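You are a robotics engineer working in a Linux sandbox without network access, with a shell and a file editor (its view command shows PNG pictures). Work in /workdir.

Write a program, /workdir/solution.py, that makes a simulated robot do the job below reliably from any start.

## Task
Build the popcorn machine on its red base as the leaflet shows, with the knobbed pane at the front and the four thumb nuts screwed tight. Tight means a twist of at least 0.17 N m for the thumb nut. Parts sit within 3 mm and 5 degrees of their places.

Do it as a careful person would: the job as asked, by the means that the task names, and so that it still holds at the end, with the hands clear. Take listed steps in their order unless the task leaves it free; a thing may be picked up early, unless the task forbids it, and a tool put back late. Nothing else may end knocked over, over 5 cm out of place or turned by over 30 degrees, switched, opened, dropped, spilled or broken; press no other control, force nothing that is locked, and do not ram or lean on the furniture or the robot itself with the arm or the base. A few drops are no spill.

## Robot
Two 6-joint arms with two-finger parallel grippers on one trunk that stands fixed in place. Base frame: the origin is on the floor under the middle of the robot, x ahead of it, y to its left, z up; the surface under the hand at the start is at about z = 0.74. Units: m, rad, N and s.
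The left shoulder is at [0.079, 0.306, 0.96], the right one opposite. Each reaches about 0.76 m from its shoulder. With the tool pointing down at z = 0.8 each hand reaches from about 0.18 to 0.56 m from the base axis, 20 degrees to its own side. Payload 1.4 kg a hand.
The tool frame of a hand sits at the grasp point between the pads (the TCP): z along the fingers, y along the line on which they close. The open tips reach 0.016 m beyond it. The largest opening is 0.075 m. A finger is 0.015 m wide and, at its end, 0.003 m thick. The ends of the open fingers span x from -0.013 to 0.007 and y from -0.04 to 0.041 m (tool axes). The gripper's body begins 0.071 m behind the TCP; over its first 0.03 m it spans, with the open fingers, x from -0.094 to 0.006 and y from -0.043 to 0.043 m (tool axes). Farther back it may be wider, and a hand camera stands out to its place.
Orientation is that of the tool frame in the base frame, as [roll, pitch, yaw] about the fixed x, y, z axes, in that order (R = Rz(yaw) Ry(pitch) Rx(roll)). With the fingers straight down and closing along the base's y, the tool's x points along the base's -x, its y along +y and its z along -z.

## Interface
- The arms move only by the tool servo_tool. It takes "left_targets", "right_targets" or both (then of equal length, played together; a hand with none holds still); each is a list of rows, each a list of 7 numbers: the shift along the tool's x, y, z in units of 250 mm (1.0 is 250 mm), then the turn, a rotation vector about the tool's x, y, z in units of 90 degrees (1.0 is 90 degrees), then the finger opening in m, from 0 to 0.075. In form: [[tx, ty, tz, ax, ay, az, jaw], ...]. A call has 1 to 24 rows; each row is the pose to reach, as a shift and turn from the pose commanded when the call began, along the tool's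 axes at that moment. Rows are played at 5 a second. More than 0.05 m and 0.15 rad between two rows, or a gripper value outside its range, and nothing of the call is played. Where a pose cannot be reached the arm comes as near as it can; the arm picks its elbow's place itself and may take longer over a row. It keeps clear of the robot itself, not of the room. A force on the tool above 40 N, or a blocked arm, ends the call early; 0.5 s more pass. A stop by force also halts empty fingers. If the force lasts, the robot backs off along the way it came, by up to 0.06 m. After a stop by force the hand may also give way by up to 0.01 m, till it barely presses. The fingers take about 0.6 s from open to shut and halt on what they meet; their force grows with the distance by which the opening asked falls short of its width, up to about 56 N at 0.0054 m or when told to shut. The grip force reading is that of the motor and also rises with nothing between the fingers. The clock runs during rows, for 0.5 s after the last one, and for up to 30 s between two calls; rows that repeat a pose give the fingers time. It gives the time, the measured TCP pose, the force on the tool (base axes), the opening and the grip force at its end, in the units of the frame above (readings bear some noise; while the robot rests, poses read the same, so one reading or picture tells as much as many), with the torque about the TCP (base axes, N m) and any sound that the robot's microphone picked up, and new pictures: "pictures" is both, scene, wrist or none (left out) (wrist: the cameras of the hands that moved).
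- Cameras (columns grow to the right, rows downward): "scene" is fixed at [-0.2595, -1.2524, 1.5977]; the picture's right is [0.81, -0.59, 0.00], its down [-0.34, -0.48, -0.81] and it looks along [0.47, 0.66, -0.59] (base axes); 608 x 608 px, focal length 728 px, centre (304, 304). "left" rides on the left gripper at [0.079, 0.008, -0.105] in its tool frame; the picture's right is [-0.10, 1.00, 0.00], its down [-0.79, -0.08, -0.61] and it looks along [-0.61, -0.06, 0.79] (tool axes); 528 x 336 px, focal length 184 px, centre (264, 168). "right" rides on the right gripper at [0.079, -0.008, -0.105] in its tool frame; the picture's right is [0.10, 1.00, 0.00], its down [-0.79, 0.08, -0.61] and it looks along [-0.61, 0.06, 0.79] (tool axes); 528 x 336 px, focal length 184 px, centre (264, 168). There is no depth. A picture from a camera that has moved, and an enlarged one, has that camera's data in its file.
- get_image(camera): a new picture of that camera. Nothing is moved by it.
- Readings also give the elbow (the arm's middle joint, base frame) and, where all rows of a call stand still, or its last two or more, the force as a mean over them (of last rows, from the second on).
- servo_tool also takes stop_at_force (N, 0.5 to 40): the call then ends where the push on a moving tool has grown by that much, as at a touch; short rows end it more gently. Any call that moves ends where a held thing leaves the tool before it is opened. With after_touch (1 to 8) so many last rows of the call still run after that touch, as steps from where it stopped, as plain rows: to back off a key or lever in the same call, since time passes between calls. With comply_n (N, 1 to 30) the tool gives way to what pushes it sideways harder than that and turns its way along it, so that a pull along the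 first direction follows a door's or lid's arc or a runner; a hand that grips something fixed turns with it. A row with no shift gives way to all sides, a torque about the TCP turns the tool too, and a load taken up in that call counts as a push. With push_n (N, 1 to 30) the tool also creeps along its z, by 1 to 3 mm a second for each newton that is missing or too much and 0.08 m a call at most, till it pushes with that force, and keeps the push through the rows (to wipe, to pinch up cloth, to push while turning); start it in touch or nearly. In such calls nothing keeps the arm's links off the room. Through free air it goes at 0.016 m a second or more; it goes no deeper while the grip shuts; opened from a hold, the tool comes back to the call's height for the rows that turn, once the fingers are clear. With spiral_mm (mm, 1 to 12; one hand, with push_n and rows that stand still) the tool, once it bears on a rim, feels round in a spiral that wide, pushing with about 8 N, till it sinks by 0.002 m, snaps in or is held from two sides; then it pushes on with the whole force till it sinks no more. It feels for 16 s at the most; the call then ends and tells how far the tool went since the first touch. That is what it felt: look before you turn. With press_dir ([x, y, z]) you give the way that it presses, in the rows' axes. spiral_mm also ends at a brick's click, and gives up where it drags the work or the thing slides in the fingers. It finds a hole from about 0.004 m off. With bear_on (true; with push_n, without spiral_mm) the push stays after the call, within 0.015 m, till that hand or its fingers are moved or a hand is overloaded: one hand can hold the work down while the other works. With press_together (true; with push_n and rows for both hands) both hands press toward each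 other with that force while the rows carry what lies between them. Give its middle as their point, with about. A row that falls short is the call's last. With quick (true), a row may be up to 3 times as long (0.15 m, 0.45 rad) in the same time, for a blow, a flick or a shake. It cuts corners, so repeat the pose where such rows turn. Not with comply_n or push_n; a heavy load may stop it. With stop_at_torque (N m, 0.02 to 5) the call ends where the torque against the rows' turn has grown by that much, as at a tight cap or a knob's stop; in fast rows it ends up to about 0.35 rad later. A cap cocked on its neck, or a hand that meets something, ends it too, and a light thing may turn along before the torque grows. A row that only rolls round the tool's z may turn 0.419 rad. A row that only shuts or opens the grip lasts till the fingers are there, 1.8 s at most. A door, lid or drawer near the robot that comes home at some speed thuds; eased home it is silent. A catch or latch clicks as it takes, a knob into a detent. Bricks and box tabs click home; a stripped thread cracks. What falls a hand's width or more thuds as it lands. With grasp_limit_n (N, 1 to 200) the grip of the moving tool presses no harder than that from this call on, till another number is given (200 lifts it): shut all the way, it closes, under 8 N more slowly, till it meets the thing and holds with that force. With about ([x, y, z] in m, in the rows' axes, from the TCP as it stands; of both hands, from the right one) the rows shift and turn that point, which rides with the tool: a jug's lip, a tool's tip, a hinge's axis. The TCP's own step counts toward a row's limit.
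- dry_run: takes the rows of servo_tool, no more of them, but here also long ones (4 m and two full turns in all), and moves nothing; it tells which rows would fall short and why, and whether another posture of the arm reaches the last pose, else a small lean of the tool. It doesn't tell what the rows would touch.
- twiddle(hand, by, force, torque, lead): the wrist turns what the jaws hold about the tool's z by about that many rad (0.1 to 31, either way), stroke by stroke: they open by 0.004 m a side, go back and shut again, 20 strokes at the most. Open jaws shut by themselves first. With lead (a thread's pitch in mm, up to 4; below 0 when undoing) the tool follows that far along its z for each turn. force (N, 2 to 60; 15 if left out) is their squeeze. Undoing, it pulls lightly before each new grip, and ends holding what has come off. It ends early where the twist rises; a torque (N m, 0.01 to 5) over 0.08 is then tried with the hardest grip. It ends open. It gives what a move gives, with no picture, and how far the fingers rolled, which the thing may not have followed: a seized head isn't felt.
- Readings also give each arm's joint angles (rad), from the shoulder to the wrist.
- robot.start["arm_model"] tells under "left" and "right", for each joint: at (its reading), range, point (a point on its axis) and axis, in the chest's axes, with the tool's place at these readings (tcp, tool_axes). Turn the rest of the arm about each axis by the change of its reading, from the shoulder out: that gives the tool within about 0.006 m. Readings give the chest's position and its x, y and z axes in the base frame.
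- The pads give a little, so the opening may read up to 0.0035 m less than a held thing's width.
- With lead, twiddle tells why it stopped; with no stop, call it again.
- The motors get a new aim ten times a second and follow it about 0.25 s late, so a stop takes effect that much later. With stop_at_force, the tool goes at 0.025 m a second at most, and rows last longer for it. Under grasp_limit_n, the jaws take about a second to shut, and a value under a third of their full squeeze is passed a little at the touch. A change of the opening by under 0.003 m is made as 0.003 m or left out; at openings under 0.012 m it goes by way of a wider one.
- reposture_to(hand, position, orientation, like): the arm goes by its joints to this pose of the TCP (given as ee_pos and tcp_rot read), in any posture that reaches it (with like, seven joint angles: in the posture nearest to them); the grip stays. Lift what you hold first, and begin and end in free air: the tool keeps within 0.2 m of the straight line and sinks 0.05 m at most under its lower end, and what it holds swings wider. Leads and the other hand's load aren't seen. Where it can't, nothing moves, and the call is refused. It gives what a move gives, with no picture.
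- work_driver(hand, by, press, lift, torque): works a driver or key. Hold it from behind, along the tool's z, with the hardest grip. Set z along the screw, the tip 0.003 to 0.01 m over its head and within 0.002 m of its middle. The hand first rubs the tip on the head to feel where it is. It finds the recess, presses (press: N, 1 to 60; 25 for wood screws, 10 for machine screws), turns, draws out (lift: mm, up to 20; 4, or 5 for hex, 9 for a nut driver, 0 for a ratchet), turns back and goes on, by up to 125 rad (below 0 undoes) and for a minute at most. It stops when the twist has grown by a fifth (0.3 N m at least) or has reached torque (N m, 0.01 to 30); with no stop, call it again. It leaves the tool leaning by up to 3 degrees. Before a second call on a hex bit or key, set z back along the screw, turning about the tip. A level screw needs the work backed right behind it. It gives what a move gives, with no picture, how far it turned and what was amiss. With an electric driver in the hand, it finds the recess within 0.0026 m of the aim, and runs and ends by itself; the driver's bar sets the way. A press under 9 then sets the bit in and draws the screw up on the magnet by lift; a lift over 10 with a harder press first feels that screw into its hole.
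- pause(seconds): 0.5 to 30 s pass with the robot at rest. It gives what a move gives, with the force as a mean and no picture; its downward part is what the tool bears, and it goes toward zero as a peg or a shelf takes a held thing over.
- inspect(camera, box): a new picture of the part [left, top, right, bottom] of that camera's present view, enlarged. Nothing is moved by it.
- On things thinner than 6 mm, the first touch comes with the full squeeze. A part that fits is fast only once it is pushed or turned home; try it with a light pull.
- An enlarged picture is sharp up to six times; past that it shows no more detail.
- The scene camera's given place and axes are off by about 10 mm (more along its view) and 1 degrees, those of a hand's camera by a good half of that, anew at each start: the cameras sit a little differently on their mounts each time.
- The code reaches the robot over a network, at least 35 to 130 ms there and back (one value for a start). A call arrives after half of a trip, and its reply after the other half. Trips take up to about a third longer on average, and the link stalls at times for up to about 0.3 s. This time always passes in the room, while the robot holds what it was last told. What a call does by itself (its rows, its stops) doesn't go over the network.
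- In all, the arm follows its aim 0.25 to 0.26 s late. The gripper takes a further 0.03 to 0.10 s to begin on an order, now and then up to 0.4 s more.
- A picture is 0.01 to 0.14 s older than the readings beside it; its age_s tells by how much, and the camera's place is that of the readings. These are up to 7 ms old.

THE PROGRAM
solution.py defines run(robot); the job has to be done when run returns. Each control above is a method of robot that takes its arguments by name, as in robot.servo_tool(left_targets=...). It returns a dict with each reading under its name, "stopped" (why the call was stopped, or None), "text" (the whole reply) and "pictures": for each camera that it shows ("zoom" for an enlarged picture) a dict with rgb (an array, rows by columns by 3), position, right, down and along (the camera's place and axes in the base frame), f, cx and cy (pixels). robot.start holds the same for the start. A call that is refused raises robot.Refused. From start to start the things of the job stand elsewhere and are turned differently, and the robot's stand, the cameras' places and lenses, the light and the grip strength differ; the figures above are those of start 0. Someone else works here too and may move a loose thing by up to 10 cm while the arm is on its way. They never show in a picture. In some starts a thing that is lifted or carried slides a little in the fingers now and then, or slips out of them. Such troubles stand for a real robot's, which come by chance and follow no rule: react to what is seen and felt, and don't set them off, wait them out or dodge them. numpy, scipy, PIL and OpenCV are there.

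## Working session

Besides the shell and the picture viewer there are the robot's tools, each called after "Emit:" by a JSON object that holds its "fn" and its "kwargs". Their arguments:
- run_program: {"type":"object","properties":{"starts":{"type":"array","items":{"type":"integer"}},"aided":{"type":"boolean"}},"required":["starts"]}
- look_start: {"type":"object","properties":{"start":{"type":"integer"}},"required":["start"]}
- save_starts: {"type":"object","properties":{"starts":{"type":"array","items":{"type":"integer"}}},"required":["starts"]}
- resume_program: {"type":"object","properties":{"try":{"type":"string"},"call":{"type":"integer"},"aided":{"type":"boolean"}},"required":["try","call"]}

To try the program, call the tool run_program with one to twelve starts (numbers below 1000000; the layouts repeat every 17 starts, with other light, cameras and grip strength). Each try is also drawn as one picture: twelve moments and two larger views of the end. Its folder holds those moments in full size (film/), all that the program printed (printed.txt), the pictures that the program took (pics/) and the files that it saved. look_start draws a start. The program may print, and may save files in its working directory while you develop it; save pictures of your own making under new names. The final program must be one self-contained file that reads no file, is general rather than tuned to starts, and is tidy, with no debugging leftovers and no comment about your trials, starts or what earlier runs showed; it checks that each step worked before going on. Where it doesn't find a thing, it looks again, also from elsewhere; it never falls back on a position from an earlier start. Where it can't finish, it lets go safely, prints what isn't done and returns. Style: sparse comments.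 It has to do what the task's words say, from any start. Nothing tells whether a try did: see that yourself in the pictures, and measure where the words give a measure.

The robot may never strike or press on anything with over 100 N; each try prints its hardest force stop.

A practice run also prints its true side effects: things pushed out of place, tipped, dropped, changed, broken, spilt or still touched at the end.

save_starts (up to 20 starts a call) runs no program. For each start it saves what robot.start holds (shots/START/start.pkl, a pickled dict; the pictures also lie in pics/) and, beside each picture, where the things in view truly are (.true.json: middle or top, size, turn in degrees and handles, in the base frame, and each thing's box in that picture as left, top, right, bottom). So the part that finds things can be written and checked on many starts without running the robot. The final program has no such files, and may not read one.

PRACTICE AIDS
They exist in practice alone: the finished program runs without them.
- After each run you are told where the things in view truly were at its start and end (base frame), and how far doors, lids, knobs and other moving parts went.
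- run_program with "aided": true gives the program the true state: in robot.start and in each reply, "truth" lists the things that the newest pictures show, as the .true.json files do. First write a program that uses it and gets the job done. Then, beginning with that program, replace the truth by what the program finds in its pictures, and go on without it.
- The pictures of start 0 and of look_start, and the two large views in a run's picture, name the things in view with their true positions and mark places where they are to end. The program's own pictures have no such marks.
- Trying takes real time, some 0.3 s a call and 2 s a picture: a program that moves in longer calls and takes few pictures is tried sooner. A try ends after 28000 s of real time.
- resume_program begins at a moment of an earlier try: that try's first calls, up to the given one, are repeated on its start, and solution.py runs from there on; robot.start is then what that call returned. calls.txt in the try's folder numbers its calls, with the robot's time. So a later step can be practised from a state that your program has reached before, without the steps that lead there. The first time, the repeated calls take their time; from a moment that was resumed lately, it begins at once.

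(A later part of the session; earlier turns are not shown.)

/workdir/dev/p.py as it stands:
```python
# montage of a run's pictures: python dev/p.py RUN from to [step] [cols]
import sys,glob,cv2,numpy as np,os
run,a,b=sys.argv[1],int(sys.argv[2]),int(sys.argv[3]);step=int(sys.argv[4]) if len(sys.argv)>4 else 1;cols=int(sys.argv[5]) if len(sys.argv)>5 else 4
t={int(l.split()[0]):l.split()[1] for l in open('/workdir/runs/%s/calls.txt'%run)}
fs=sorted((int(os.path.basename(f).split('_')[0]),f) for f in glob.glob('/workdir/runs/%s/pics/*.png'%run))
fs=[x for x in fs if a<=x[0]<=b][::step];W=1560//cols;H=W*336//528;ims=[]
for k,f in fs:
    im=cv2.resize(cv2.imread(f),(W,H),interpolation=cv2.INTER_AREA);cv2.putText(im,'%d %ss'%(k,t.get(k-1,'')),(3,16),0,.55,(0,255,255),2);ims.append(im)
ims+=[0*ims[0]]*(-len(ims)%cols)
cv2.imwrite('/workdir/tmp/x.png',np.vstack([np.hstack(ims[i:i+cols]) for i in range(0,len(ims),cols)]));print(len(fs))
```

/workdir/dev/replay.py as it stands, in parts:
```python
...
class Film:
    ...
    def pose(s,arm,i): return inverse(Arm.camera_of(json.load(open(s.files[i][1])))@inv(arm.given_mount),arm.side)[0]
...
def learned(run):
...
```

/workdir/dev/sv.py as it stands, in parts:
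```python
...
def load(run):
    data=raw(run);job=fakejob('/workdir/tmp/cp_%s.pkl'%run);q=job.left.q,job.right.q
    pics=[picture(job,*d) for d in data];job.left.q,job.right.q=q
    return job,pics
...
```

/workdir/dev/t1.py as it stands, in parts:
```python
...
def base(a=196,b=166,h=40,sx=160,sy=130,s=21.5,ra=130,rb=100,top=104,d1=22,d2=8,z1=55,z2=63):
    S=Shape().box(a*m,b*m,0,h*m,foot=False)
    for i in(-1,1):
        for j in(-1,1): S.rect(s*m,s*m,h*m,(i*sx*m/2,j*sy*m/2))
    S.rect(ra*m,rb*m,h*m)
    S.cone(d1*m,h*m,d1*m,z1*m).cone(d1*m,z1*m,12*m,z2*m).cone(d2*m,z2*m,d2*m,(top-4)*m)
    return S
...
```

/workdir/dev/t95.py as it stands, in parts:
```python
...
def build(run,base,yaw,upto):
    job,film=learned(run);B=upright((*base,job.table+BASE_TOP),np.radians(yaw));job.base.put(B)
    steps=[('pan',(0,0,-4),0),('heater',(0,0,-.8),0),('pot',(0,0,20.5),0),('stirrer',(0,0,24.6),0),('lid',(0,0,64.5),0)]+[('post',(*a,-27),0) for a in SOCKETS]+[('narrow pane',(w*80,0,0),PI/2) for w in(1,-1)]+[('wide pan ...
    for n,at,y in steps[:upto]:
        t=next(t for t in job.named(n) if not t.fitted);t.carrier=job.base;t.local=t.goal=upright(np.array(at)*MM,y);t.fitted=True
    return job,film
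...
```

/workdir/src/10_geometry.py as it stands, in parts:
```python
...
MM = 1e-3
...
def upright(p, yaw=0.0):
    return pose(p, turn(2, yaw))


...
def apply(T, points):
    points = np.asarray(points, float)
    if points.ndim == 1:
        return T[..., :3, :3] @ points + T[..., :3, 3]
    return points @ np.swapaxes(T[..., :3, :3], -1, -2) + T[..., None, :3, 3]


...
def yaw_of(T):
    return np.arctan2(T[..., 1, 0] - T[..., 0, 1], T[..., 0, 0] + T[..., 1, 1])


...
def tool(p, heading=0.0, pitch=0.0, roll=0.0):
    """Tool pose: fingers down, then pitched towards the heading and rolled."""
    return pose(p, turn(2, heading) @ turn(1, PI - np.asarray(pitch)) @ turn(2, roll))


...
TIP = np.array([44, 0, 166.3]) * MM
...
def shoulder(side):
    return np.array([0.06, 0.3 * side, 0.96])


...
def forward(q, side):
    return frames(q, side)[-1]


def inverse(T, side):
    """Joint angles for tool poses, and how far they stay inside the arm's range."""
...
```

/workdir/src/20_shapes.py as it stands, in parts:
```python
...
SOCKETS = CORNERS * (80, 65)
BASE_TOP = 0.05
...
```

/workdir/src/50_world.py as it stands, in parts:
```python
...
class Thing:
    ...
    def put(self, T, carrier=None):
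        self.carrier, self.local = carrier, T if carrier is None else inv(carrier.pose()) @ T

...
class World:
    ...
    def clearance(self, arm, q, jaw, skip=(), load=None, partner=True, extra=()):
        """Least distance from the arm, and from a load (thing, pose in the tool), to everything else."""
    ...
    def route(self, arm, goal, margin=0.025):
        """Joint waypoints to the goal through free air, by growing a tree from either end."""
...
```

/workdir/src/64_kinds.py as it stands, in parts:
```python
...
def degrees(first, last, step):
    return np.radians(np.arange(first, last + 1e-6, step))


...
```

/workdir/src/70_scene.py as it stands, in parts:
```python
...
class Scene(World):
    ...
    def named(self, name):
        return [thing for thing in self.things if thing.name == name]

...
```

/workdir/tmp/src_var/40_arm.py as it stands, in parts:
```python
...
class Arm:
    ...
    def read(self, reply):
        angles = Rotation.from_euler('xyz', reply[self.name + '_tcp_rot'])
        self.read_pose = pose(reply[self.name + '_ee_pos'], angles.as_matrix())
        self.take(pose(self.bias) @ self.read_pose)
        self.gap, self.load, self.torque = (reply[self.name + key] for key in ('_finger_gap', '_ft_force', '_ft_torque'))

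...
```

```bash
cd /workdir; cat src/76_moving.py; cat dev/n.py; cat dev/replay.py; cat dev/t95.py
```

```text
# ---------------------------------------------------------------- bringing things within reach

TRAIL = 0.19
TUMBLERS = {'heater': 13, 'stirrer': 26, 'nut': 9, 'cup': 37}  # parts that can be righted, and how high they are pinched for it


def ball_gap(first, second):
    return (cdist(first[0], second[0]) - first[1][:, None] - second[1]).min()


@functools.cache
def hand_gaps(kind):
    """Least distance between the hands, for each pair of a left and a right grip on the same thing."""
    left, right = hand_balls(kind.opening, 1), hand_balls(kind.opening, -1)
    theirs = apply(kind.grips, right[:, :3]).reshape(-1, 3)
    return np.array([((cdist(mine, theirs) - left[:, 3:]).min(0).reshape(-1, len(right)) - right[:, 3]).min(1)
                     for mine in apply(kind.grips, left[:, :3])])


class Moving(Handling):
    """Chooses grips, passes parts from hand to hand and draws heavy things nearer."""

    drags = 0

    def brushed(self):
        """Loose things that the fingers may push aside to get at a fallen part, once gentler ways have failed."""
        return [nut for nut in self.named('nut') if not nut.fitted and self.doubt > 0.3]

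    def take_costs(self, arm, thing, wanted=0.0):
        """For each grip, the cost of taking the thing from where it is."""
        kind = thing.kind
        if isinstance(thing.carrier, Arm):
            apart = norm(diff(kind.grips, inv(thing.local)) * (1, 1, 1, 0.1, 0.1, 0.1), axis=1)
            return np.where((apart == apart.min()) & (arm is thing.carrier), 0, np.inf)
        runs = taking(thing.pose(), kind.grips)
        costs = self.effort(arm, runs) + kind.costs + self.random.uniform(0, self.doubt, len(runs))
        usable = np.isfinite(costs + wanted)
        costs[usable] += self.crowding(arm, runs[usable, :3], kind.opening, [thing] * (thing is self.base) + self.brushed() * int(thing.lies()))
        return costs

    def give_costs(self, thing, goals, depth, wanted=0.0):
        """For each grip, the cost of fitting the thing with the right hand, and the best of the goals."""
        kind = thing.kind
        runs = giving(self.base.pose() @ goals[:, None], kind.grips, depth)
        rough = self.effort(self.right, runs) + kind.costs
        costs = np.full(rough.shape, np.inf)
        best = cheapest(rough + wanted, 600)
        for k in set(best[0]):
            mine = best[1][best[0] == k]
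            ghost, jaw = Thing(thing.name, thing.shape, goals[k], self.base), kind.width + 0.01
            costs[k, mine] = rough[k, mine] + np.maximum(self.crowding(self.right, runs[k, mine, :2], jaw, [thing]),
                                                         self.crowding(self.right, runs[k, mine, 2:], jaw, [thing], [ghost]))
        return costs.min(0), goals[costs.argmin(0)]

    def fetch(self, thing, goals, depth, dislike=0.0):
        """Get the thing into the right hand, held so that it can be fitted; gives the goal to use."""
        kind, right = thing.kind, self.right
        if thing.lies() and thing.name in TUMBLERS:
            self.turn_over(thing)
            raise Lost(thing, 'had toppled')
        for relays in range(3):
            take = self.take_costs(right, thing)
            give, goal = self.give_costs(thing, goals, depth, take + dislike)
            give = give + dislike
            cost, grips, meetings = (take + give).min(), [(take + give).argmin()], []
            log('direct', thing.name, cost.round(2))
            if cost > 1.6 + relays + self.doubt + 9 * (thing.carrier is self.base):
                ideal, ideal_goal = self.give_costs(thing, goals, depth, dislike)
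                ideal = ideal + dislike
                plan = self.plan_passes(thing, take, ideal) if kind.passable else self.plan_relay(thing, ideal)
                if not plan and thing.lies() and kind.falls:
                    plan = self.plan_relay(thing, np.where((kind.costs > 1) & (kind.grips[:, 2, 2] < -0.45), 0, np.inf), rest=kind.falls[0])
                if plan and plan[0] < cost + 0.6:
                    if not kind.passable:
                        self.relay(thing, *plan[1:])
                        continue
                    (cost, grips, meetings), goal = plan, ideal_goal
            if not np.isfinite(cost):
                break
            lift = depth + 0.02 if thing.carrier is self.base else LIFT
            self.pick(self.left if len(meetings) == 1 else right, thing, kind.grips[grips[0]], lift)
            for grip, meeting in zip(grips[1:], meetings):
                self.hand_over(thing, meeting, kind.grips[grip])
            return goal[grips[-1]]
        raise Lost(thing, 'could not be brought within reach')

    def plan_passes(self, thing, take_right, give):
        """Cost, grips and meeting poses for getting a thing to the right hand by way of the left."""
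        kind, arms = thing.kind, (self.left, self.right)
        x, y, z, yaw, roll = grid((0.33, 0.42), (-0.02, 0.07), (0.23, 0.3), degrees(0, 340, 20), (-PI / 2, 0, PI / 2))
        meetings = pose(np.c_[x, y, self.table + z], turn(2, yaw) @ turn(0, roll)) @ up(-kind.level / 2)
        points = apply(meetings, thing.shape.hull)
        meetings = meetings[np.min([other.distance(points).min(1) for other in self.things if other is not thing], 0) > 0.035]
        left, right = (np.float32(self.effort(arm, taking(meetings[:, None], kind.grips)[..., (0, 2), :, :])) for arm in arms)
        gaps, take_left, checked = hand_gaps(kind), self.take_costs(self.left, thing), {}
        pairs = np.array([(column[:, None] + right).min(0) for column in left.T]) + kind.costs[:, None]
        pairs = 0.5 * pairs + np.where(gaps > 0.01, (0.006 + 0.02 * self.doubt) / gaps.clip(0.001), np.inf)

        def meet(i, j):
            for m in cheapest(left[:, i] + right[:, j], 25)[0]:
                angles = [arm.joints(run[:3])[0] for arm, run in zip(arms, taking(meetings[m], kind.grips[[i, j]]))]
                balls = [[arm.balls(q, kind.opening) for q in run] for arm, run in zip(arms, angles)]
                if (min(ball_gap(balls[0][a], balls[1][b]) for a, b in ((2, 2), (2, 1), (1, 2), (2, 0), (0, 2))) > 0.01
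                        and min(self.clearance(arm, q, kind.opening, [thing], partner=False).min() for arm, q in zip(arms, angles)) > 0.025):
                    return meetings[m]
            pairs[i, j] = np.inf

        for _ in range(60):
            second_hand = (pairs + take_right).min(1) + 0.5
            total = np.minimum(take_left, second_hand)[:, None] + pairs + give
            i, j = np.unravel_index(total.argmin(), total.shape)
            if not np.isfinite(total[i, j]):
                break
            steps = [(i, (pairs[i] + take_right).argmin())] * int(second_hand[i] < take_left[i]) + [(i, j)]
            checked.update({pair: meet(*pair) for pair in steps if pair not in checked})
            if all(checked[pair] is not None for pair in steps):
                log('pass', total[i, j].round(2), [(round(gaps[p] * 1000), checked[p][:3, 3] * 1000, kind.grips[p[0]][:3, 3] * 1000, kind.grips[p[0]][:3, 2], kind.grips[p[1]][:3, 3] * 1000, kind.grips[p[1]][:3, 2]) for p in steps])
                return total[i, j], [pair[1] for pair in steps[:-1]] + [i, j], [checked[pair] for pair in steps]
        return None

    def hand_over(self, thing, meeting, grip):
        giver = thing.carrier
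        taker = self.other(giver)
        self.travel(giver, giver.joints(meeting @ inv(thing.local))[0])
        giver.reach(meeting @ inv(thing.local), 0.005)
        self.grasp(taker, thing, grip)
        self.let_go(giver)
        self.rest(giver)

    def free_places(self, thing, radius, keep_off=()):
        """Places on the table, near the right arm, with room for a thing; and the room to spare."""
        draw, side = self.random.uniform, max(self.table_side - radius / 2, -0.7)
        points = np.c_[draw(self.table_edge + radius + 0.01, 0.62, 6000), draw(side, 0.15, 6000), [self.table + 0.01] * 6000]
        room = np.min([other.distance(points) for other in (*self.things, *keep_off) if other is not thing], 0) - radius
        (free,) = cheapest(np.where(room > 0.014, draw(size=6000), np.inf), 1500)
        return points[free] - 0.01 * Z, room[free]

    def turn_over(self, thing):
        """Pinch a toppled part across its axis, tip it toward upright as far as the hand can, and let it settle."""
        kind, T, draw, plans = thing.kind, thing.pose(), self.random, []
        pinch = apply(T, (9 if T[2, 2] < -0.9 else TUMBLERS[thing.name]) * MM * Z)
        takes = tool(pinch, *grid(degrees(0, 355, 5), np.radians((-28, -20, -10, 0, 10, 20, 35, 40, 44)))) @ up(-0.0115)
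        grips = inv(thing.local)[None] if isinstance(thing.carrier, Arm) else inv(T) @ takes[abs(takes[:, :3, 1] @ T[:3, 2]) < 0.1 + 0.2 * self.doubt]
        places, room = self.free_places(thing, 0.02)
        for arm in [thing.carrier] if isinstance(thing.carrier, Arm) else (self.right, self.left):
            runs = taking(T, grips)
            take = np.zeros(1) if arm.held is thing else self.effort(arm, runs)
            usable = np.isfinite(take) & (arm.held is not thing)
            take[usable] += 0.1 * self.crowding(arm, runs[usable, :3], kind.opening, self.brushed())
            k = draw.choice(np.argsort(take)[:max(np.isfinite(take).sum(), 1)], 20000)
            at = draw.integers(len(places), size=len(k))
            ends = tool(places[at], draw.uniform(-PI, PI, len(k)), draw.choice((-0.66, -0.6, -0.4, 0.1, 0.6, 0.76, 0.82), len(k)))
            ends = ends @ inv(grips[k])
            ends = up(self.table + 0.004 - apply(ends, thing.shape.hull)[..., 2].min(1)) @ ends
            tilt = np.arccos(ends[:, 2, 2].clip(-1, 1))
            # What will not stand up at one go is laid down so that the next pinch can come from its top.
            again = self.effort(self.right, tool(places[at] + 0.03 * Z, np.arctan2(-ends[:, 1, 2], -ends[:, 0, 2]), 0.75)[:, None])
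            costs = 9 * tilt.clip(0.45, 0.8) + np.where(tilt > 0.8, 2 + 2 * again + 9 * (tilt - 2.1).clip(0), 0)
            costs += take[k] + 0.07 / room[at] + self.effort(arm, taking(ends, grips[k])[:, ::2])
            plans += [(costs[j] + 0.1 * self.crowding(arm, taking(ends[j], grips[k[j]])[None], kind.opening, [thing])[0], arm, grips[k[j]], ends[j])
                      for j in cheapest(costs, 150)[0]]
        cost, *plan = min(plans, key=lambda plan: plan[0], default=[np.inf])
        if cost == np.inf:
            raise Lost(thing, 'cannot be pinched as it lies')
        log('turn over', plan[0].name, round(cost, 2), *np.degrees(np.arccos([T[2, 2], plan[2][2, 2], -(T @ plan[1])[2, 2], -(plan[2] @ plan[1])[2, 2]])).round(), plan[2][:3, 3] * 1000)
        self.relay(thing, *plan)
        thing.dropped = True

    def plan_relay(self, thing, give, keep_off=(), rest=np.eye(4)):
        """Cost, arm, grip and free place for setting a thing down where the right hand can take it well."""
        kind, draw, plans = thing.kind, self.random.uniform, []
        places, room = self.free_places(thing, norm(apply(rest, thing.shape.hull)[:, :2], axis=1).max(), keep_off)
        spots = upright(places, draw(-PI, PI, len(places))) @ rest
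        (seconds,) = cheapest(give + draw(0, 0.15, len(give)), 24)
        onward = (self.effort(self.right, taking(spots[:, None], kind.grips[seconds])[..., 2:, :, :]) + give[seconds]).min(1, initial=np.inf)
        spots, rough = spots[np.isfinite(onward)], (onward + 0.01 / room.clip(0, 0.05))[np.isfinite(onward)]
        for arm in (self.right, self.left):
            take = self.take_costs(arm, thing)
            (firsts,) = cheapest(take + draw(0, 0.15, len(take)), 16)
            runs = taking(spots[:, None], kind.grips[firsts])
            costs = self.effort(arm, runs[..., ::2, :, :]) + take[firsts] + rough[:, None]
            for s, k in zip(*cheapest(costs, 60)):
                plans.append((costs[s, k] + self.crowding(arm, runs[s, k:k + 1], kind.opening, [thing])[0], arm, kind.grips[firsts[k]], spots[s]))
        for cost, arm, grip, spot in sorted(plans, key=lambda plan: plan[0])[:30]:
            runs, ghost = taking(spot, kind.grips[seconds]), Thing(thing.name, thing.shape, spot)
            if np.isfinite(cost + (self.effort(self.right, runs) + self.crowding(self.right, runs[:, :3], kind.opening, [thing], [ghost, *keep_off])).min()):
                log('relay', thing.name, arm.name, cost.round(2), spot[:3, 3] * 1000, grip[:3, 3] * 1000, grip[:3, 2])
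                return cost, arm, grip, spot
        return None

    def relay(self, thing, arm, grip, spot):
        self.pick(arm, thing, grip)
        self.set_down(arm, spot)

    def keep_in_reach(self, thing, goal, depth):
        """Move a part early if the frame, once it stands, would bar the way to it."""
        kind, frame = thing.kind, Thing('frame', Shape().block(184, 154, 0, 150), np.eye(4), self.base)
        runs = taking(thing.pose(), kind.grips)
        if min((self.effort(arm, runs) + self.crowding(arm, runs, kind.opening, [thing], [frame])).min() for arm in (self.left, self.right)) > 0.5:
            ways = [*self.lane()[::2], *(pane.pose()[:2, 3] for pane in self.things if pane.kind and pane.kind.passable)]
            ways = [Thing('way', Shape().drum(160, 0, 160, 11), pose((*at, self.table))) for at in ways]
            plan = self.plan_relay(thing, self.give_costs(thing, turned(goal, thing.shape.period), depth)[0], [frame, *ways])
            if plan:
                self.relay(thing, *plan[1:])

    def misplacement(self, T):
        """How far a pose of the base is from those at which the right arm can do all the work; under 1 will do."""
        offset = T[..., :2, 3] - shoulder(-1)[:2]
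        askew = abs(wrap(yaw_of(T) - np.arctan2(offset[..., 1], offset[..., 0])))
        lane = norm(T[..., None, :2, 3] - self.lane(), axis=-1).min(-1, initial=1)
        return np.max([abs(abs(askew - PI / 2) - PI / 4) / 0.2, 0.75 * (askew < PI / 2), abs(norm(offset, axis=-1) - 0.345) / 0.05,
                       (self.table_edge + 0.115 - T[..., 0, 3]) / 0.045, (0.21 - lane) / 0.04], 0)

    def lane(self):
        """Places that the right arm has to pass to take panes that the left cannot reach."""
        points = np.zeros((0, 2))
        for thing in self.things:
            if thing.kind and thing.kind.passable and thing.carrier is None:
                runs = taking(thing.pose(), thing.kind.grips)
                if self.effort(self.left, runs).min() > 1:
                    wrist = apply(runs[self.effort(self.right, runs).argmin(), 0], -TIP)
                    points = np.r_[points, np.linspace(shoulder(-1), wrist, 20)[:, :2]]
        return points

    def plan_drag(self, count=4000, steps=24):
        """A grip on the base, and the poses through which it trails behind the hand."""
        base, arm, draw = self.base, self.right, self.random.uniform
        riders = [thing for thing in self.things if thing is base or thing.carrier is base]
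        take = self.take_costs(arm, base)
        if not np.isfinite(take).any():
            raise Trouble('the base is out of reach')
        chosen = self.random.choice(cheapest(take, 12)[0], count)
        grips = base.kind.grips[chosen]
        hitch = grips[:, :3, 3] * (1, 1, 0)
        length, swing = draw(0.03, 0.45, count), np.linspace(draw(-1.7, 1.7, count), draw(-1.7, 1.7, count), steps).T
        yaw = yaw_of(base.pose()) + np.c_[0 * length, np.cumsum(np.sin(swing), 1) * length[:, None] / steps / TRAIL]
        way = yaw[:, :-1] + np.arctan2(hitch[:, 1], hitch[:, 0])[:, None] + swing
        walked = np.cumsum(np.dstack([np.cos(way), np.sin(way), 0 * way]), 1) * length[:, None, None] / steps
        hand = apply(base.pose(), hitch)[:, None] + np.concatenate([0 * walked[:, :1], walked], 1)
        paths = upright(hand, yaw) @ pose(-hitch)[:, None]
        costs = 1.5 * self.misplacement(paths[:, -1]).clip(0.25) + length + 0.2 * (swing ** 2).mean(1) + 0.5 * take[chosen]
        (best,) = cheapest(costs, 150)
        paths, grips, costs = paths[best], grips[best], costs[best]
        costs += 0.5 * self.effort(arm, paths[:, ::3] @ grips[:, None]) + 20 * (self.table_edge + 0.07 - paths[..., 0, 3].min(1)).clip(0)
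        loose = [thing for thing in self.things if thing.name in ('nut', 'cup', 'stirrer', 'lid') and thing not in riders]
        gaps = {thing: self.footprint_gap(paths, thing) for thing in self.things if thing not in riders}
        for thing, gap in gaps.items():
            touch = min(0.004, self.footprint_gap(paths[:1, :1], thing)[0] - 0.001)
            costs += 0.25 * (gap < 0.025) if thing in loose else (0.025 - gap).clip(0) * 30 + 3 * (gap < touch)
        (best,) = cheapest(costs, 25)
        runs = paths[best, ::4] @ grips[best, None]
        lead = pose(0.05 * unit((runs[:, -1] - runs[:, -2])[:, :3, 3])) @ runs[:, -1]
        costs = costs[best] + 0.5 * self.crowding(arm, runs, 0.008, riders + loose)
        costs += np.minimum(self.crowding(arm, lead[:, None], 0.008, self.things), 0.6)
        if not np.isfinite(costs).any():
            raise Trouble('no way was found to draw the base nearer')
        k = best[costs.argmin()]
        log('drag plan', costs.min().round(2), paths[k, -1][:3, 3] * 1000, self.misplacement(paths[k, -1]), [(t.name, (g[k] * 1000).round()) for t, g in gaps.items() if g[k] < 0.03])
        return grips[k], paths[k], [thing for thing in loose if gaps[thing][k] < 0.025]

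    def footprint_gap(self, paths, thing):
        """For each path of the base, how near it comes to the thing, seen from above."""
        points = np.unique((thing.points()[::6, :2] / 0.004).round(), axis=0) * 0.004
        local = abs(apply(inv(paths[:, ::2]), np.c_[points, 0 * points[:, 0]])[..., :2]) - (0.098, 0.089)
        return (norm(local.clip(0), axis=-1) + local.max(-1).clip(None, 0)).min((1, 2))

    def drag(self, grip, path):
        """Pinch the wall of a socket, take part of the weight and draw the base along."""
        arm, base, at = self.right, self.base, 0.012 * Z
        self.grasp(arm, base, grip)
        tools = up(0.002) @ path @ inv(path[0]) @ arm.pose()
        along = np.r_[0, np.cumsum(norm(np.diff(tools[:, :3, 3], axis=0), axis=1))]
        pull, done = np.zeros(3), 0
        for stroke in range(int(along[-1] / 0.015) + 8):
            done += norm(tools[done:done + 12, :2, 3] - arm.pose()[:2, 3], axis=1).argmin()
            twist = diff(arm.pose(), tools[done])[5]
            log('drag', done, pull, (diff(arm.pose(), tools[done]) * 1000), arm.gap)
            if along[-1] - along[done] < 0.004 or abs(twist) > 0.2 or arm.gap < 0.004:
                break
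            pull = arm.force(at) * (1, 1, 0)
            pull = pull * min(1, 17 / (norm(pull) + 1e-6)) + Z * min(4 + 3 * stroke, 9)
            ahead = np.searchsorted(along, along[done] + 0.022).clip(0, len(along) - 1)
            if not arm.steer(between(tools[done], tools[ahead], 5), pull, at):
                break
        arm.steer([arm.pose()] * 4, pull * np.linspace(0.75, 0, 4)[:, None], at)
        T = base.pose()
        self.let_go(arm)
        base.put(upright((*T[:2, 3], path[0, 2, 3]), yaw_of(T)))

    def bring_base(self):
        while self.misplacement(self.base.pose()) > 1 + 0.04 * self.drags:
            if self.drags > 15:
                raise Trouble('the base could not be drawn nearer')
            self.drags += 1
            grip, path, in_the_way = self.plan_drag()
            for thing in in_the_way:
                plan = self.plan_relay(thing, thing.kind.costs, [Thing('way', Shape().block(230, 210, -50, 0), T) for T in path[::4]])
                if plan:
                    self.relay(thing, *plan[1:])
            self.drag(grip, path)
            self.view(self.right, self.base, self.base.points(), 0.26)
            if not self.look(self.right, self.base, 4 * NUDGED):
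                raise Lost(self.base)
            log('base', self.base.pose()[:3, 3] * 1000, self.misplacement(self.base.pose()), diff(self.base.pose(), path[-1]) * 1000)


# picture numbers vs. call numbers: python dev/n.py RUN t0 t1
import sys,glob,os
run,a,b=sys.argv[1],float(sys.argv[2]),float(sys.argv[3])
calls=[l.split() for l in open('/workdir/runs/%s/calls.txt'%run) if 'inspect' in l]
fs=sorted(int(os.path.basename(f).split('_')[0]) for f in glob.glob('/workdir/runs/%s/pics/*_zoom.json'%run))
print(len(calls),len(fs),' '.join('%d:%s'%(k,c[1]) for k,c in zip(fs,calls) if a<=float(c[1])<=b))
# offline replay of a tidy run's pictures
exec(open('/workdir/dev/fake.py').read())
import json,os
np.set_printoptions(precision=1,suppress=True,linewidth=220)
class Spy: n=0
VERB=[0];OVER=[]
def log(*a):
    if VERB[0]: print(*a)
def shot(*a): pass
def seen(views,T,prior,score):
    name=next((n for n,k in KINDS.items() if k.shape is views[0][0]),'frame')+'/'+views[0][1].arm.name[0]
    log('     fit',len(OVER),name,'%.2f'%score,'%.2f'%colour_match(views[0],T),diff(T,prior)*1000);OVER.append((name,views,T,prior,score))
def overlay(ks,cols=2,which=2):
    ims=[]
    for k in ks:
        for v in OVER[k][1]:
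            im=draw(v,OVER[k][which])[::-1,::-1,::-1].copy();cv2.putText(im,'%d %s %.2f'%(k,OVER[k][0],OVER[k][4]),(3,16),0,.55,(0,255,255),2);ims.append(im)
    ims+=[0*ims[0]]*(-len(ims)%cols);cv2.imwrite('/workdir/tmp/x.png',np.vstack([np.hstack(ims[i:i+cols]) for i in range(0,len(ims),cols)]))
class Film:
    def __init__(s,run):
        s.files=sorted((int(os.path.basename(f).split('_')[0]),f) for f in glob.glob('/workdir/runs/%s/pics/*_zoom.json'%run));s.i=0
    def seek(s,k): s.i=next(i for i,(n,_) in enumerate(s.files) if n>=k)
    def data(s,i):
        f=s.files[i][1];d=json.load(open(f));d['rgb']=cv2.imread(f[:-4]+'png')[...,::-1].copy();return d
    def pose(s,arm,i): return inverse(Arm.camera_of(json.load(open(s.files[i][1])))@inv(arm.given_mount),arm.side)[0]
    def photo(s,arm):
        d=s.data(s.i);arm.q=s.pose(arm,s.i);s.i+=1;return Picture(d,arm)
def bind(job,film):
    for a in(job.left,job.right):
        a.photo=lambda box=None,a=a:film.photo(a)
        def grip(jaw,rows=4,a=a,**k): a.jaw=a.gap=jaw
        a.grip=grip
    def travel(arm,q): arm.q=q
    job.travel=travel
def learned(run):
    k=int(run.split('start')[-1]);f='/workdir/tmp/cal_%s.pkl'%run;film=Film(run)
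    start=pickle.load(open('/workdir/shots/%d/start.pkl'%k,'rb'));job=Job(types.SimpleNamespace(start=start,Refused=KeyError))
    if os.path.exists(f):
        arms,things,rest=pickle.load(open(f,'rb'));vars(job).update(rest)
        for a,d in zip((job.left,job.right),arms): vars(a).update(d)
        for n,T,sh in things:
            if sh is None: job.add(n,T)
            else: S=Shape();vars(S).update(sh);job.things.append(Thing(n,S,T))
        job.base=job.named('base')[0];bind(job,film)
    else:
        bind(job,film);job.learn()
        pickle.dump(([{k:getattr(a,k) for k in('offset','mount','give','shift','grey')} for a in(job.left,job.right)],[(t.name,t.local,None if t.kind else vars(t.shape)) for t in job.things],dict(table=job.table,table_edge=job.table_edge,table_side=job.table_side)),open(f,'wb'))
    return job,film
exec(open('/workdir/dev/replay.py').read())
def build(run,base,yaw,upto):
    job,film=learned(run);B=upright((*base,job.table+BASE_TOP),np.radians(yaw));job.base.put(B)
    steps=[('pan',(0,0,-4),0),('heater',(0,0,-.8),0),('pot',(0,0,20.5),0),('stirrer',(0,0,24.6),0),('lid',(0,0,64.5),0)]+[('post',(*a,-27),0) for a in SOCKETS]+[('narrow pane',(w*80,0,0),PI/2) for w in(1,-1)]+[('wide pane',(0,65,0),0),('knobbed pane',(0,-65,0),0),('roof',(0,0,130),0)]+[('nut',(*a,138),0) for a in SOCKETS]+[('cup',(0,36,119.7),0)]
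    for n,at,y in steps[:upto]:
        t=next(t for t in job.named(n) if not t.fitted);t.carrier=job.base;t.local=t.goal=upright(np.array(at)*MM,y);t.fitted=True
    return job,film
def hold(job,th,T):
    a=job.right;g=inv(T)@a.pose();th.grip=th.kind.grips[norm(diff(th.kind.grips,g)*(1,1,1,.1,.1,.1),axis=1).argmin()];th.carrier=a;th.local=inv(th.grip);a.held=th;a.gap=th.kind.width;a.jaw=0
    print('grip',th.grip[:3,3]*1000,np.degrees(np.arccos(-th.grip[2,2])),diff(g,th.grip)*1000)
def idx(film,k): return next(i for i,(n,_) in enumerate(film.files) if n==k)
if __name__=='__main__':
    job,film=build('043_start115',(.413,-.330),40,13);th=job.named('roof')[0];goal=up(.13);R,L=job.right,job.left
    print('offset',R.offset*1000,R.give*1000,R.shift*1000,L.offset*1000,job.table)
    job.mates=job.named('post')
    R.q=film.pose(R,idx(film,1306));hold(job,th,job.base.pose()@up(.032)@goal)
    for k in(1302,1306,1311,1316,1330,1346,1350,1357,1362,1376,1382,1387,1400,1405,1412,1419,1433,1438,1443,1468,1486,1505,1524,1543,1563,1582):
        film.seek(k);R.q=film.pose(R,film.i)
        if k in(1302,1346) or k>1450: job.look(R,th);tag='look '
        else:
            L.q=film.pose(L,film.i+2);n=len(OVER);job.sight(th);tag='sight'
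        print(k,tag,'at',diff(job.where(),goal)*1000,'hand',diff(inv(th.grip),th.local)*1000,'base',job.base.pose()[:3,3]*1000,'%.1f'%np.degrees(yaw_of(job.base.pose())),'q',np.degrees(R.q).round())
        if tag=='sight': print('       ',' '.join('%s %.2f'%(o[0][:4]+o[0][-1],o[4]) for o in OVER[n:]),'leans',[(job.lean(apply(m.goal,.174*Z))[:2]*1000).round(1).tolist() for m in job.mates])
```

```bash
cd /workdir; grep -n "" runs/043_start120/calls.txt | sed -n '455,500p' | cut -c1-200; python - <<'E'
import pickle
s=pickle.load(open('shots/120/start.pkl','rb'))
print(s.keys())
print(s['right_joint angles'], s['left_joint angles'], s['right_ee_pos'], s['right_tcp_rot'])
print(s['arm_model'])
E
cat dev/sim.py | head -80
```

```text
455:455 608.7 s reposture_to
456:456 614.1 s servo_tool
457:457 614.9 s reposture_to
458:458 615.8 s servo_tool
459:459 615.9 s inspect
460:460 617.0 s servo_tool
461:461 618.6 s servo_tool
462:462 618.7 s inspect
463:463 620.5 s servo_tool
464:464 621.5 s servo_tool
465:465 623.5 s servo_tool
466:466 625.0 s servo_tool
467:467 625.1 s inspect
468:468 631.0 s servo_tool
469:469 633.4 s servo_tool
470:470 635.1 s reposture_to
471:471 640.5 s servo_tool
472:472 641.4 s servo_tool
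473:473 641.5 s inspect
474:474 642.5 s reposture_to
475:475 643.6 s servo_tool
476:476 643.7 s inspect
477:477 643.8 s inspect
478:478 644.3 s inspect
479:479 644.4 s inspect
480:480 646.4 s servo_tool
481:481 646.4 s inspect
482:482 646.5 s inspect
483:483 647.0 s inspect
484:484 647.0 s inspect
485:485 648.4 s servo_tool
486:486 648.5 s inspect
487:487 648.6 s inspect
488:488 649.1 s inspect
489:489 649.1 s inspect
490:490 651.4 s servo_tool
491:491 653.6 s servo_tool
492:492 657.3 s servo_tool
493:493 660.5 s servo_tool
494:494 663.7 s servo_tool
495:495 665.1 s servo_tool
496:496 666.5 s servo_tool
497:497 666.5 s inspect
498:498 666.6 s inspect
499:499 667.1 s inspect
500:500 667.2 s inspect
dict_keys(['stopped', 'text', 'time', 'left_ee_pos', 'left_tcp_rot', 'left_ft_force', 'left_ft_torque', 'left_finger_gap', 'left_grip_force', 'left_joint angles', 'left_elbow', 'right_ee_pos', 'right_tcp_rot', 'right_ft_force', 'right_ft_torque', 'right_finger_gap', 'right_grip_force', 'right_joint angles', 'right_elbow', 'chest position', 'chest axes', 'pictures', 'arm_model'])
[0.48, 0.169, 0.0, 1.655, 1.314, 1.564, 0.48] [0.574, 0.333, 0.0, 1.445, 1.358, 1.58, 0.574] [0.2973, -0.1522, 0.977] [3.133, 0.002, -3.142]
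{'left': {'at': [0.57404, 0.33353, 0.0, 1.44513, 1.35856, 1.57935, 0.57439], 'range': [[-2.58309, 3.01942], [-1.53589, 2.05949], [0.0, 0.0], [0.03491, 3.05433], [-1.53589, 1.53589], [0.03491, 3.10669], [-2.05949, 2.05949]], 'point': [[0.06, 0.3, -0.0409], [0.0768, 0.2891, 0.0], [0.0768, 0.2891, 0.0], [0.1494, 0.2422, 0.2494], [0.3611, 0.1053, 0.2576], [0.3945, 0.0837, 0.1837], [0.3616, 0.1053, 0.1483]], 'axis': [[0.0, 0.0, -1.0], [0.5431, 0.8397, 0.0], [0.0, 0.0, 0.0], [0.5431, 0.8397, 0.0], [0.5431, 0.8397, 0.0], [0.8397, -0.543, 0.0042], [-0.0081, -0.0048, 1.0]], 'slides': [False, False, False, False, False, False, False], 'tcp': [0.3187, 0.1059, 0.0169], 'tool_axes': [[-1.0, -0.0003, -0.0081], [-0.0003, 1.0, 0.0048], [0.0081, 0.0048, -1.0]]}, 'right': {'at': [0.47962, 0.16895, 0.0, 1.65387, 1.31371, 1.56329, 0.47979], 'range': [[-2.58309, 3.01942], [-1.53589, 2.05949], [0.0, 0.0], [0.03491, 3.05433], [-1.53589, 1.53589], [0.03491, 3.10669], [-2.05949, 2.05949]], 'point': [[0.06, -0.3, -0.0409], [0.0777, -0.2907, 0.0], [0.0777, -0.2907, 0.0], [0.1171, -0.2703, 0.2602], [0.3409, -0.1539, 0.2573], [0.3763, -0.1355, 0.1835], [0.3413, -0.1534, 0.148]], 'axis': [[0.0, 0.0, 1.0], [-0.4615, 0.8872, 0.0], [0.0, 0.0, 0.0], [-0.4615, 0.8872, 0.0], [-0.4615, 0.8872, 0.0], [-0.8872, -0.4615, -0.0051], [0.0011, 0.0089, -1.0]], 'slides': [False, False, False, False, False, False, False], 'tcp': [0.2974, -0.1522, 0.0169], 'tool_axes': [[-1.0, 0.0001, -0.0011], [0.0001, 1.0, 0.0089], [0.0011, 0.0089, -1.0]]}}
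# smoke test on a kinematic mock: python dev/sim.py CHECKPOINT [first step]
exec(open('/workdir/dev/fake.py').read())
import traceback,os
np.set_printoptions(precision=1)
V=[int(os.environ.get("V",0))]
def log(*a):
    if V[0] or str(a[0]).split()[0] in('TROUBLE','pass','relay','direct','strokes','drag') and a[0]!='drag': print('   ',*a,flush=True)
def seen(*a): pass
def shot(*a): pass
def probe(*a): pass
def where_from(job):
    tb=traceback.extract_tb(sys.exc_info()[2]);return '>'.join(f.name for f in tb)+':%d'%tb[-1].lineno
class Spy: n=0
class Mock:
    class Refused(Exception): pass
    def __init__(s,job):
        s.job=job;s.start=job.left.robot.start;s.t=0;s.pics=0;s.calls=0;s.last={'right_ft_torque':0,'right_grip_force':0}
        s.q={a.name:a.q.copy() for a in(job.left,job.right)};s.cmd={a.name:forward(a.aim,a.side) for a in(job.left,job.right)};s.gap={a.name:a.gap for a in(job.left,job.right)}
        for a in(job.left,job.right): a.robot=s;a.bias=0*a.bias
    def reply(s):
        s.calls+=1;out={'stopped':None}
        for n,side in(('left',1),('right',-1)):
            T=forward(s.q[n],side);out.update({n+'_ee_pos':T[:3,3],n+'_tcp_rot':Rotation.from_matrix(T[:3,:3]).as_euler('xyz'),n+'_finger_gap':s.gap[n],n+'_ft_force':[0,0,0],n+'_ft_torque':[0,0,getattr(s,'tz',0)]})
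        return out
    def servo_tool(s,left_targets=None,right_targets=None,**o):
        n='left' if left_targets else 'right';arm=getattr(s.job,n);rows=np.array(left_targets or right_targets);assert len(rows)<=24
        prev=np.eye(4)
        for r in rows:
            D=pose(r[:3]*.25,matrix(r[3:6]*PI/2));d=diff(D,prev);prev=D
            if norm(d[:3])>.05*(3 if o.get('quick') else 1) or norm(d[3:])>.15*(3 if o.get('quick') else 1): raise s.Refused('step')
            T=s.cmd[n]@D;a=inverse(T,arm.side)[0];s.q[n]=s.q[n].clip(a-DEADBAND,a+DEADBAND)
        s.cmd[n]=T;s.t+=len(rows)*.2+.6
        if rows[-1,6]>0: s.gap[n]=rows[-1,6]
        elif not arm.held: s.gap[n]=min((t for t in s.job.things if t.kind),key=lambda t:t.distance(apply(arm.pose(),[(0,0,.012)]))[0]).kind.width
        return s.reply()
    def reposture_to(s,hand,position,orientation,like):
        s.cmd[hand]=pose(position,Rotation.from_euler('xyz',orientation).as_matrix());return s.reply()
    def get_image(s,camera,key=None):
        s.pics+=1;arm=getattr(s.job,camera);T=forward(s.q[camera],arm.side)@arm.given_mount
        return {'pictures':{key or camera:dict(s.start['pictures'][camera],position=T[:3,3],right=T[:3,0],down=T[:3,1],along=T[:3,2])}}
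    def inspect(s,camera,box): return s.get_image(camera,'zoom')
class Test(Job):
    k=0
    def match(s,views,prior,spread,others=(),least=0): return prior,.7,np.diag([1e7]*3+[1e4]*3),np.zeros(6)
    def bear(s,poses,force=0*Z,at=0*Z): Job.bear(s,poses)
    def drag(s,grip,path): s.base.put(path[-1])
    def misfit(s,*a): Job.misfit(s,*a);return 0
    def pinch(s,*a): s.k+=1;s.right.robot.tz=.5*(s.k>3);Job.pinch(s,*a)
    def tighten(s,*a): s.k=0;Job.tighten(s,*a)
    def settle(s,T,d): Job.settle(s,T,d+.004);Job.settle(s,T,d);return True
    def catch(s,*a): Job.catch(s,*a);return True
    def on_stud(s,*a): Job.on_stud(s,*a);return True
    def lodge(s,*a): Job.lodge(s,*a);return True
    def let_go(s,arm,carrier=None,**k):
        th=arm.held;Job.let_go(s,arm,carrier,**k)
    def install(s,thing,goal,depth):
        Job.install(s,thing,goal,depth);thing.local=thing.goal
arg=sys.argv[1]
job=fakeworld(int(arg)) if arg.isdigit() else fakejob('/workdir/runs/'+arg)
job.drags=int(os.environ.get("DRAGS",0));job.__class__=Test;m=Mock(job);job.mates=[];job.doubt=0
for t in job.things:
    t.goal=t.home=t.local;t.dropped=False
done=sum(t.fitted for t in job.things);first=int(sys.argv[2]) if len(sys.argv)>2 else 0
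for k,step in enumerate(job.steps()):
    if k<done: continue
    if k<first:
        t=min((t for t in job.named(step[0]) if not t.fitted),key=lambda t:t.pose()[0,3]);t.carrier=job.base;t.local=t.goal=upright(np.array(step[1])*MM,step[2]);t.fitted=True;continue
    t0,s0,p0,c0=time.time(),m.t,m.pics,m.calls
    try: job.step(*step)
    except Trouble as e: print('FAILED',e);break
    print(k,step[0],'cpu %.0f sim %.0f pics %d calls %d'%(time.time()-t0,m.t-s0,m.pics-p0,m.calls-c0),flush=True)
job.withdraw()
```

```bash
cd /workdir; sed -n '500,538p' runs/043_start120/calls.txt | tr '\n' ';'; echo; python dev/n.py 043_start120 660 720; ls runs/043_start120/film; cat > dev/t100.py <<'E'
exec(open('/workdir/dev/t95.py').read().split("if __name__")[0])
job,film=learned('043_start120');R,L=job.right,job.left
for i in range(len(film.files)-12,len(film.files)):
    d=json.load(open(film.files[i][1]));print(film.files[i][0],np.array(d['position'])*1000,np.degrees(film.pose(R,i)).round(),np.degrees(film.pose(L,i)).round())
for t in job.things: print(t.name,t.pose()[:3,3]*1000,np.degrees(yaw_of(t.pose())).round())
q=inverse(tool(shoulder(-1) + (0.12, -0.2, 0.1), -1.03, 0.5), -1)[0];print(np.degrees(q))
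E
python dev/t100.py
```

```text
500 667.2 s inspect;501 668.4 s reposture_to;502 673.9 s servo_tool;503 674.9 s servo_tool;504 683.0 s servo_tool;505 688.9 s servo_tool;506 697.0 s servo_tool;507 697.9 s servo_tool;508 698.7 s servo_tool;509 701.1 s servo_tool;510 701.9 s servo_tool;511 702.8 s servo_tool;512 705.5 s servo_tool;513 708.0 s servo_tool;514 709.0 s servo_tool;515 709.9 s servo_tool;516 715.6 s servo_tool;517 716.4 s servo_tool;518 717.3 s servo_tool;519 721.3 s servo_tool;520 722.1 s servo_tool;521 723.0 s servo_tool;522 725.6 s servo_tool;523 729.1 s servo_tool;524 731.8 s servo_tool;525 734.2 s servo_tool;526 737.2 s servo_tool;527 738.7 s servo_tool;528 739.9 s servo_tool;529 742.3 s servo_tool;530 743.4 s servo_tool;531 748.1 s servo_tool;532 749.8 s servo_tool;533 752.9 s servo_tool;534 754.5 s servo_tool;535 758.8 s servo_tool;536 762.5 s servo_tool;537 764.7 s servo_tool;538 773.0 s servo_tool;
192 192 544:666.5 545:666.6 546:667.1 547:667.2
00_0s.png
01_24s.png
02_60s.png
03_87s.png
04_124s.png
05_180s.png
06_251s.png
07_315s.png
08_442s.png
09_545s.png
10_715s.png
11_773s.png
528 [ 369.6 -241.  1021.4] [ 2. 33. 76. 66. -5. 25.] [-54.  74.  14.  94.  -7. -42.]
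529 [ 369.6 -241.1 1021.4] [ 2. 33. 76. 66. -5. 25.] [-54.  74.  14.  94.  -7. -42.]
530 [462.1  87.5 981.4] [  50.   70.   14.  131.   36. -163.] [-37.  18. 102.  19.  29.  75.]
531 [462.1  87.5 981.4] [  50.   70.   14.  131.   36. -163.] [-37.  18. 102.  19.  29.  75.]
533 [ 368.6 -239.6 1023. ] [ 2. 33. 76. 67. -6. 25.] [-54.  74.  14.  95.  -7. -42.]
534 [ 368.6 -239.6 1023. ] [ 2. 33. 76. 67. -6. 25.] [-54.  74.  14.  95.  -7. -42.]
535 [462.1  87.4 981.4] [  50.   70.   14.  131.   36. -163.] [-37.  18. 102.  19.  29.  75.]
536 [462.1  87.4 981.4] [  50.   70.   14.  131.   36. -163.] [-37.  18. 102.  19.  29.  75.]
544 [ 352.7 -212.8 1015.2] [ 7. 28. 82. 62.  2. 29.] [-53.  72.  14.  88.  -5. -42.]
545 [ 352.7 -212.8 1015.1] [ 7. 28. 82. 62.  2. 29.] [-53.  72.  14.  88.  -5. -42.]
546 [462.4  86.3 981.7] [  50.   70.   14.  131.   37. -163.] [-38.  18. 102.  18.  29.  75.]
547 [462.4  86.3 981.7] [  50.   70.   14.  131.   37. -163.] [-38.  18. 102.  18.  29.  75.]
base [ 481.8 -116.8  788.8] 149.0
pane rack [378.7 102.  737.8] -90.0
sign [378.7 102.  750.8] -90.0
knobbed pane [428.7 101.8 742.8] -90.0
narrow pane [478.7 101.6 742.8] -90.0
narrow pane [528.7 101.4 742.8] -90.0
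wide pane [578.7 101.2 742.8] -90.0
post rack [479.6 256.9 738.9] 90.0
post [569.6 256.5 744.8] 90.0
post [509.6 256.7 744.9] 90.0
post [449.6 256.9 744.9] 90.0
post [389.6 257.1 745. ] 90.0
roof [ 546.  -494.3  740.5] -174.0
pan [ 332.3 -523.   738. ] 7.0
lid [ 439.3 -316.6  738.7] -1.0
pot [ 586.2 -317.3  738.4] 0.0
cup [308.3 -46.  738.1] -1.0
stirrer [ 296.3 -135.4  738.7] 62.0
nut [265.5  43.2 738.9] 0.0
nut [315.9  66.4 738.9] 0.0
nut [323.8 147.7 738.9] 0.0
nut [269.6 202.3 739.2] 0.0
leaflet [ 702.5 -438.8  738.8] 0.0
heater [ 297.6 -347.   740.5] -4.0
[-59.  -22.2 105.7  67.9  -0.   -0. ]
```

```bash
cd /workdir; cat > dev/t101.py <<'E'
exec(open('/workdir/dev/t95.py').read().split("if __name__")[0])
import re
job,film=build('043_start120',(.36,-.30),140,0);R,L=job.right,job.left
print(open('/workdir/runs/043_start120/printed.txt').read()[-100:])
R.q=film.pose(R,len(film.files)-3);print(R.pose()[:3,3]*1000,np.degrees(R.q))
E
python dev/t101.py; python dev/p.py 043_start120 544 547 1 2
```

```text
 sign, knobbed pane, narrow pane, narrow pane, wide pane, post, post, roof, cup, nut, nut, nut, nut

[ 438.3 -240.   920.6] [ 7.1 27.9 82.4 62.5  2.3 29.3]
4
```

View /workdir/runs/043_start120/film/10_715s.png

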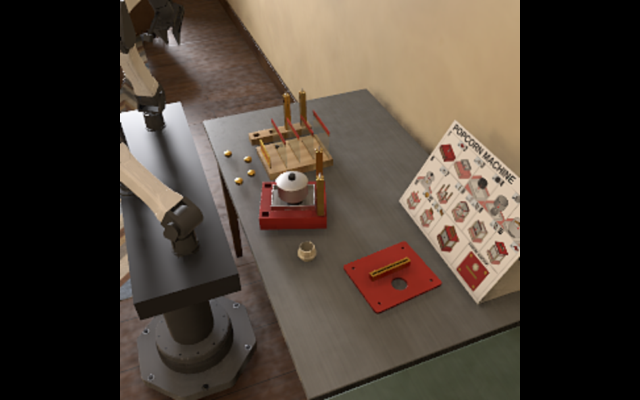

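```bash
cd /workdir; cat > dev/t101.py <<'E'
exec(open('/workdir/dev/t95.py').read().split("if __name__")[0])
job,film=build('043_start120',(.36,-.30),140,5);R,L=job.right,job.left
R.q=film.pose(R,len(film.files)-3);R.gap=R.jaw=.03
post=apply(R.pose(),(0,0,.035))
goal=inverse(tool(shoulder(-1) + (0.12, -0.2, 0.1), -1.03, 0.5), -1)[0]
L.q=inverse(tool(shoulder(1) + (0.12, 0.2, 0.1), 1.03, 0.5), 1)[0]
import sys
for yaw in (140,165,-170):
  B=upright((0,0,0),np.radians(yaw));so=[np.r_[s,0]*MM for s in SOCKETS]
  so=sorted(so,key=lambda a:-apply(B,a)[0])[:2];mine=max(so,key=lambda a:apply(B,a)[1])
  job.base.put(upright((*(post-apply(B,mine))[:2],job.table+BASE_TOP),np.radians(yaw)))
  for t,a in zip(job.named('post'),so): t.carrier=job.base;t.local=upright(a+(0,0,-.027))
  print(yaw,job.base.pose()[:3,3]*1000,job.clearance(R,np.array([R.q,goal]),.03)*1000)
  for seed in range(25):
    job.random=np.random.default_rng(seed)
    path=[R.q]+job.route(R,goal)
    q=np.concatenate([np.linspace(a,b,30) for a,b in zip(path,path[1:])])
    w=apply(forward(q,-1),-TIP)-shoulder(-1);r=(w[:,0]*np.cos(q[:,0])+w[:,1]*np.sin(q[:,0]))
    bad=abs(inverse(forward(q,-1),-1)[0]-q).max()
    if r.min()<.12 or bad>.01 or seed<1: print('  ',seed,len(path),'rmin %.0f'%(r.min()*1000),'bad %.2f'%bad,[np.degrees(p).round().tolist() for p in path[1:-1]])
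E
time python dev/t101.py
```

```text
140 [ 340.3 -240.2  788.8] [ 2.3 83.1]
   0 3 rmin 192 bad 0.00 [[-7.0, 27.0, 29.0, 85.0, 8.0, 32.0]]
   1 3 rmin 22 bad 0.00 [[-28.0, -39.0, 87.0, -28.0, 8.0, 24.0]]
   7 3 rmin -117 bad 6.06 [[-65.0, -27.0, 44.0, -40.0, -11.0, 54.0]]
   9 3 rmin -105 bad 3.35 [[-28.0, -29.0, 29.0, 61.0, -31.0, 23.0]]
   10 3 rmin -284 bad 3.92 [[-20.0, -48.0, 29.0, 42.0, 21.0, 45.0]]
   13 3 rmin 56 bad 0.00 [[-16.0, -27.0, 60.0, 55.0, -7.0, 27.0]]
   15 3 rmin -280 bad 4.45 [[-20.0, -67.0, 64.0, 12.0, 25.0, -17.0]]
   19 3 rmin -264 bad 4.81 [[-33.0, -58.0, 57.0, 5.0, -41.0, -46.0]]
165 [ 349.3 -283.9  788.8] [ 4.1 83.1]
   0 3 rmin 192 bad 0.00 [[8.0, 26.0, 74.0, 73.0, 2.0, 30.0]]
   3 3 rmin -353 bad 3.14 [[-8.0, -85.0, 56.0, 82.0, -22.0, -0.0]]
   4 3 rmin -357 bad 3.74 [[-16.0, -85.0, 67.0, 29.0, -3.0, 33.0]]
   9 3 rmin -60 bad 5.08 [[-4.0, -19.0, 29.0, 13.0, 35.0, -19.0]]
   10 3 rmin -284 bad 3.92 [[-20.0, -48.0, 29.0, 42.0, 21.0, 45.0]]
   11 3 rmin -5 bad 4.97 [[-19.0, -26.0, 51.0, 6.0, -16.0, -31.0]]
   13 3 rmin -260 bad 5.40 [[-15.0, -38.0, 29.0, -7.0, 52.0, 57.0]]
   15 3 rmin -410 bad 3.51 [[-32.0, -71.0, 34.0, 50.0, -19.0, 38.0]]
   16 3 rmin -101 bad 4.65 [[-22.0, -34.0, 46.0, 17.0, 9.0, 34.0]]
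   17 3 rmin -452 bad 4.37 [[-22.0, -85.0, 52.0, 10.0, 5.0, -30.0]]
   20 4 rmin -332 bad 5.21 [[-39.0, -46.0, 29.0, -5.0, -11.0, -10.0], [-13.0, 12.0, 90.0, 64.0, 2.0, 20.0]]
   22 3 rmin -334 bad 4.53 [[-4.0, -65.0, 51.0, 13.0, 30.0, -18.0]]
   24 3 rmin -177 bad 3.14 [[6.0, -54.0, 55.0, 77.0, 29.0, 24.0]]
-170 [ 375.9 -319.7  788.8] [ 1.3 83.1]
   0 3 rmin -167 bad 4.59 [[-46.0, -42.0, 48.0, 17.0, -59.0, -8.0]]
   1 3 rmin -114 bad 3.60 [[6.0, -31.0, 32.0, 52.0, 31.0, 0.0]]
   9 3 rmin 91 bad 0.00 [[-23.0, -20.0, 62.0, -5.0, -17.0, 5.0]]
   10 3 rmin -284 bad 3.92 [[-20.0, -48.0, 29.0, 42.0, 21.0, 45.0]]
   12 3 rmin -401 bad 3.14 [[-23.0, -79.0, 36.0, 85.0, -31.0, -41.0]]
   13 3 rmin -82 bad 5.94 [[3.0, -36.0, 63.0, -31.0, 39.0, 23.0]]
   15 3 rmin -410 bad 3.51 [[-32.0, -71.0, 34.0, 50.0, -19.0, 38.0]]
   19 3 rmin -208 bad 3.14 [[-10.0, -68.0, 73.0, 47.0, 4.0, -60.0]]
   20 3 rmin -156 bad 5.35 [[-46.0, -44.0, 58.0, -10.0, -36.0, -17.0]]
   21 3 rmin -283 bad 4.57 [[-15.0, -52.0, 41.0, 19.0, 6.0, 23.0]]
   22 3 rmin -334 bad 4.53 [[-4.0, -65.0, 51.0, 13.0, 30.0, -18.0]]
real	2m1.456s
user	1m56.726s
sys	0m0.193s
```

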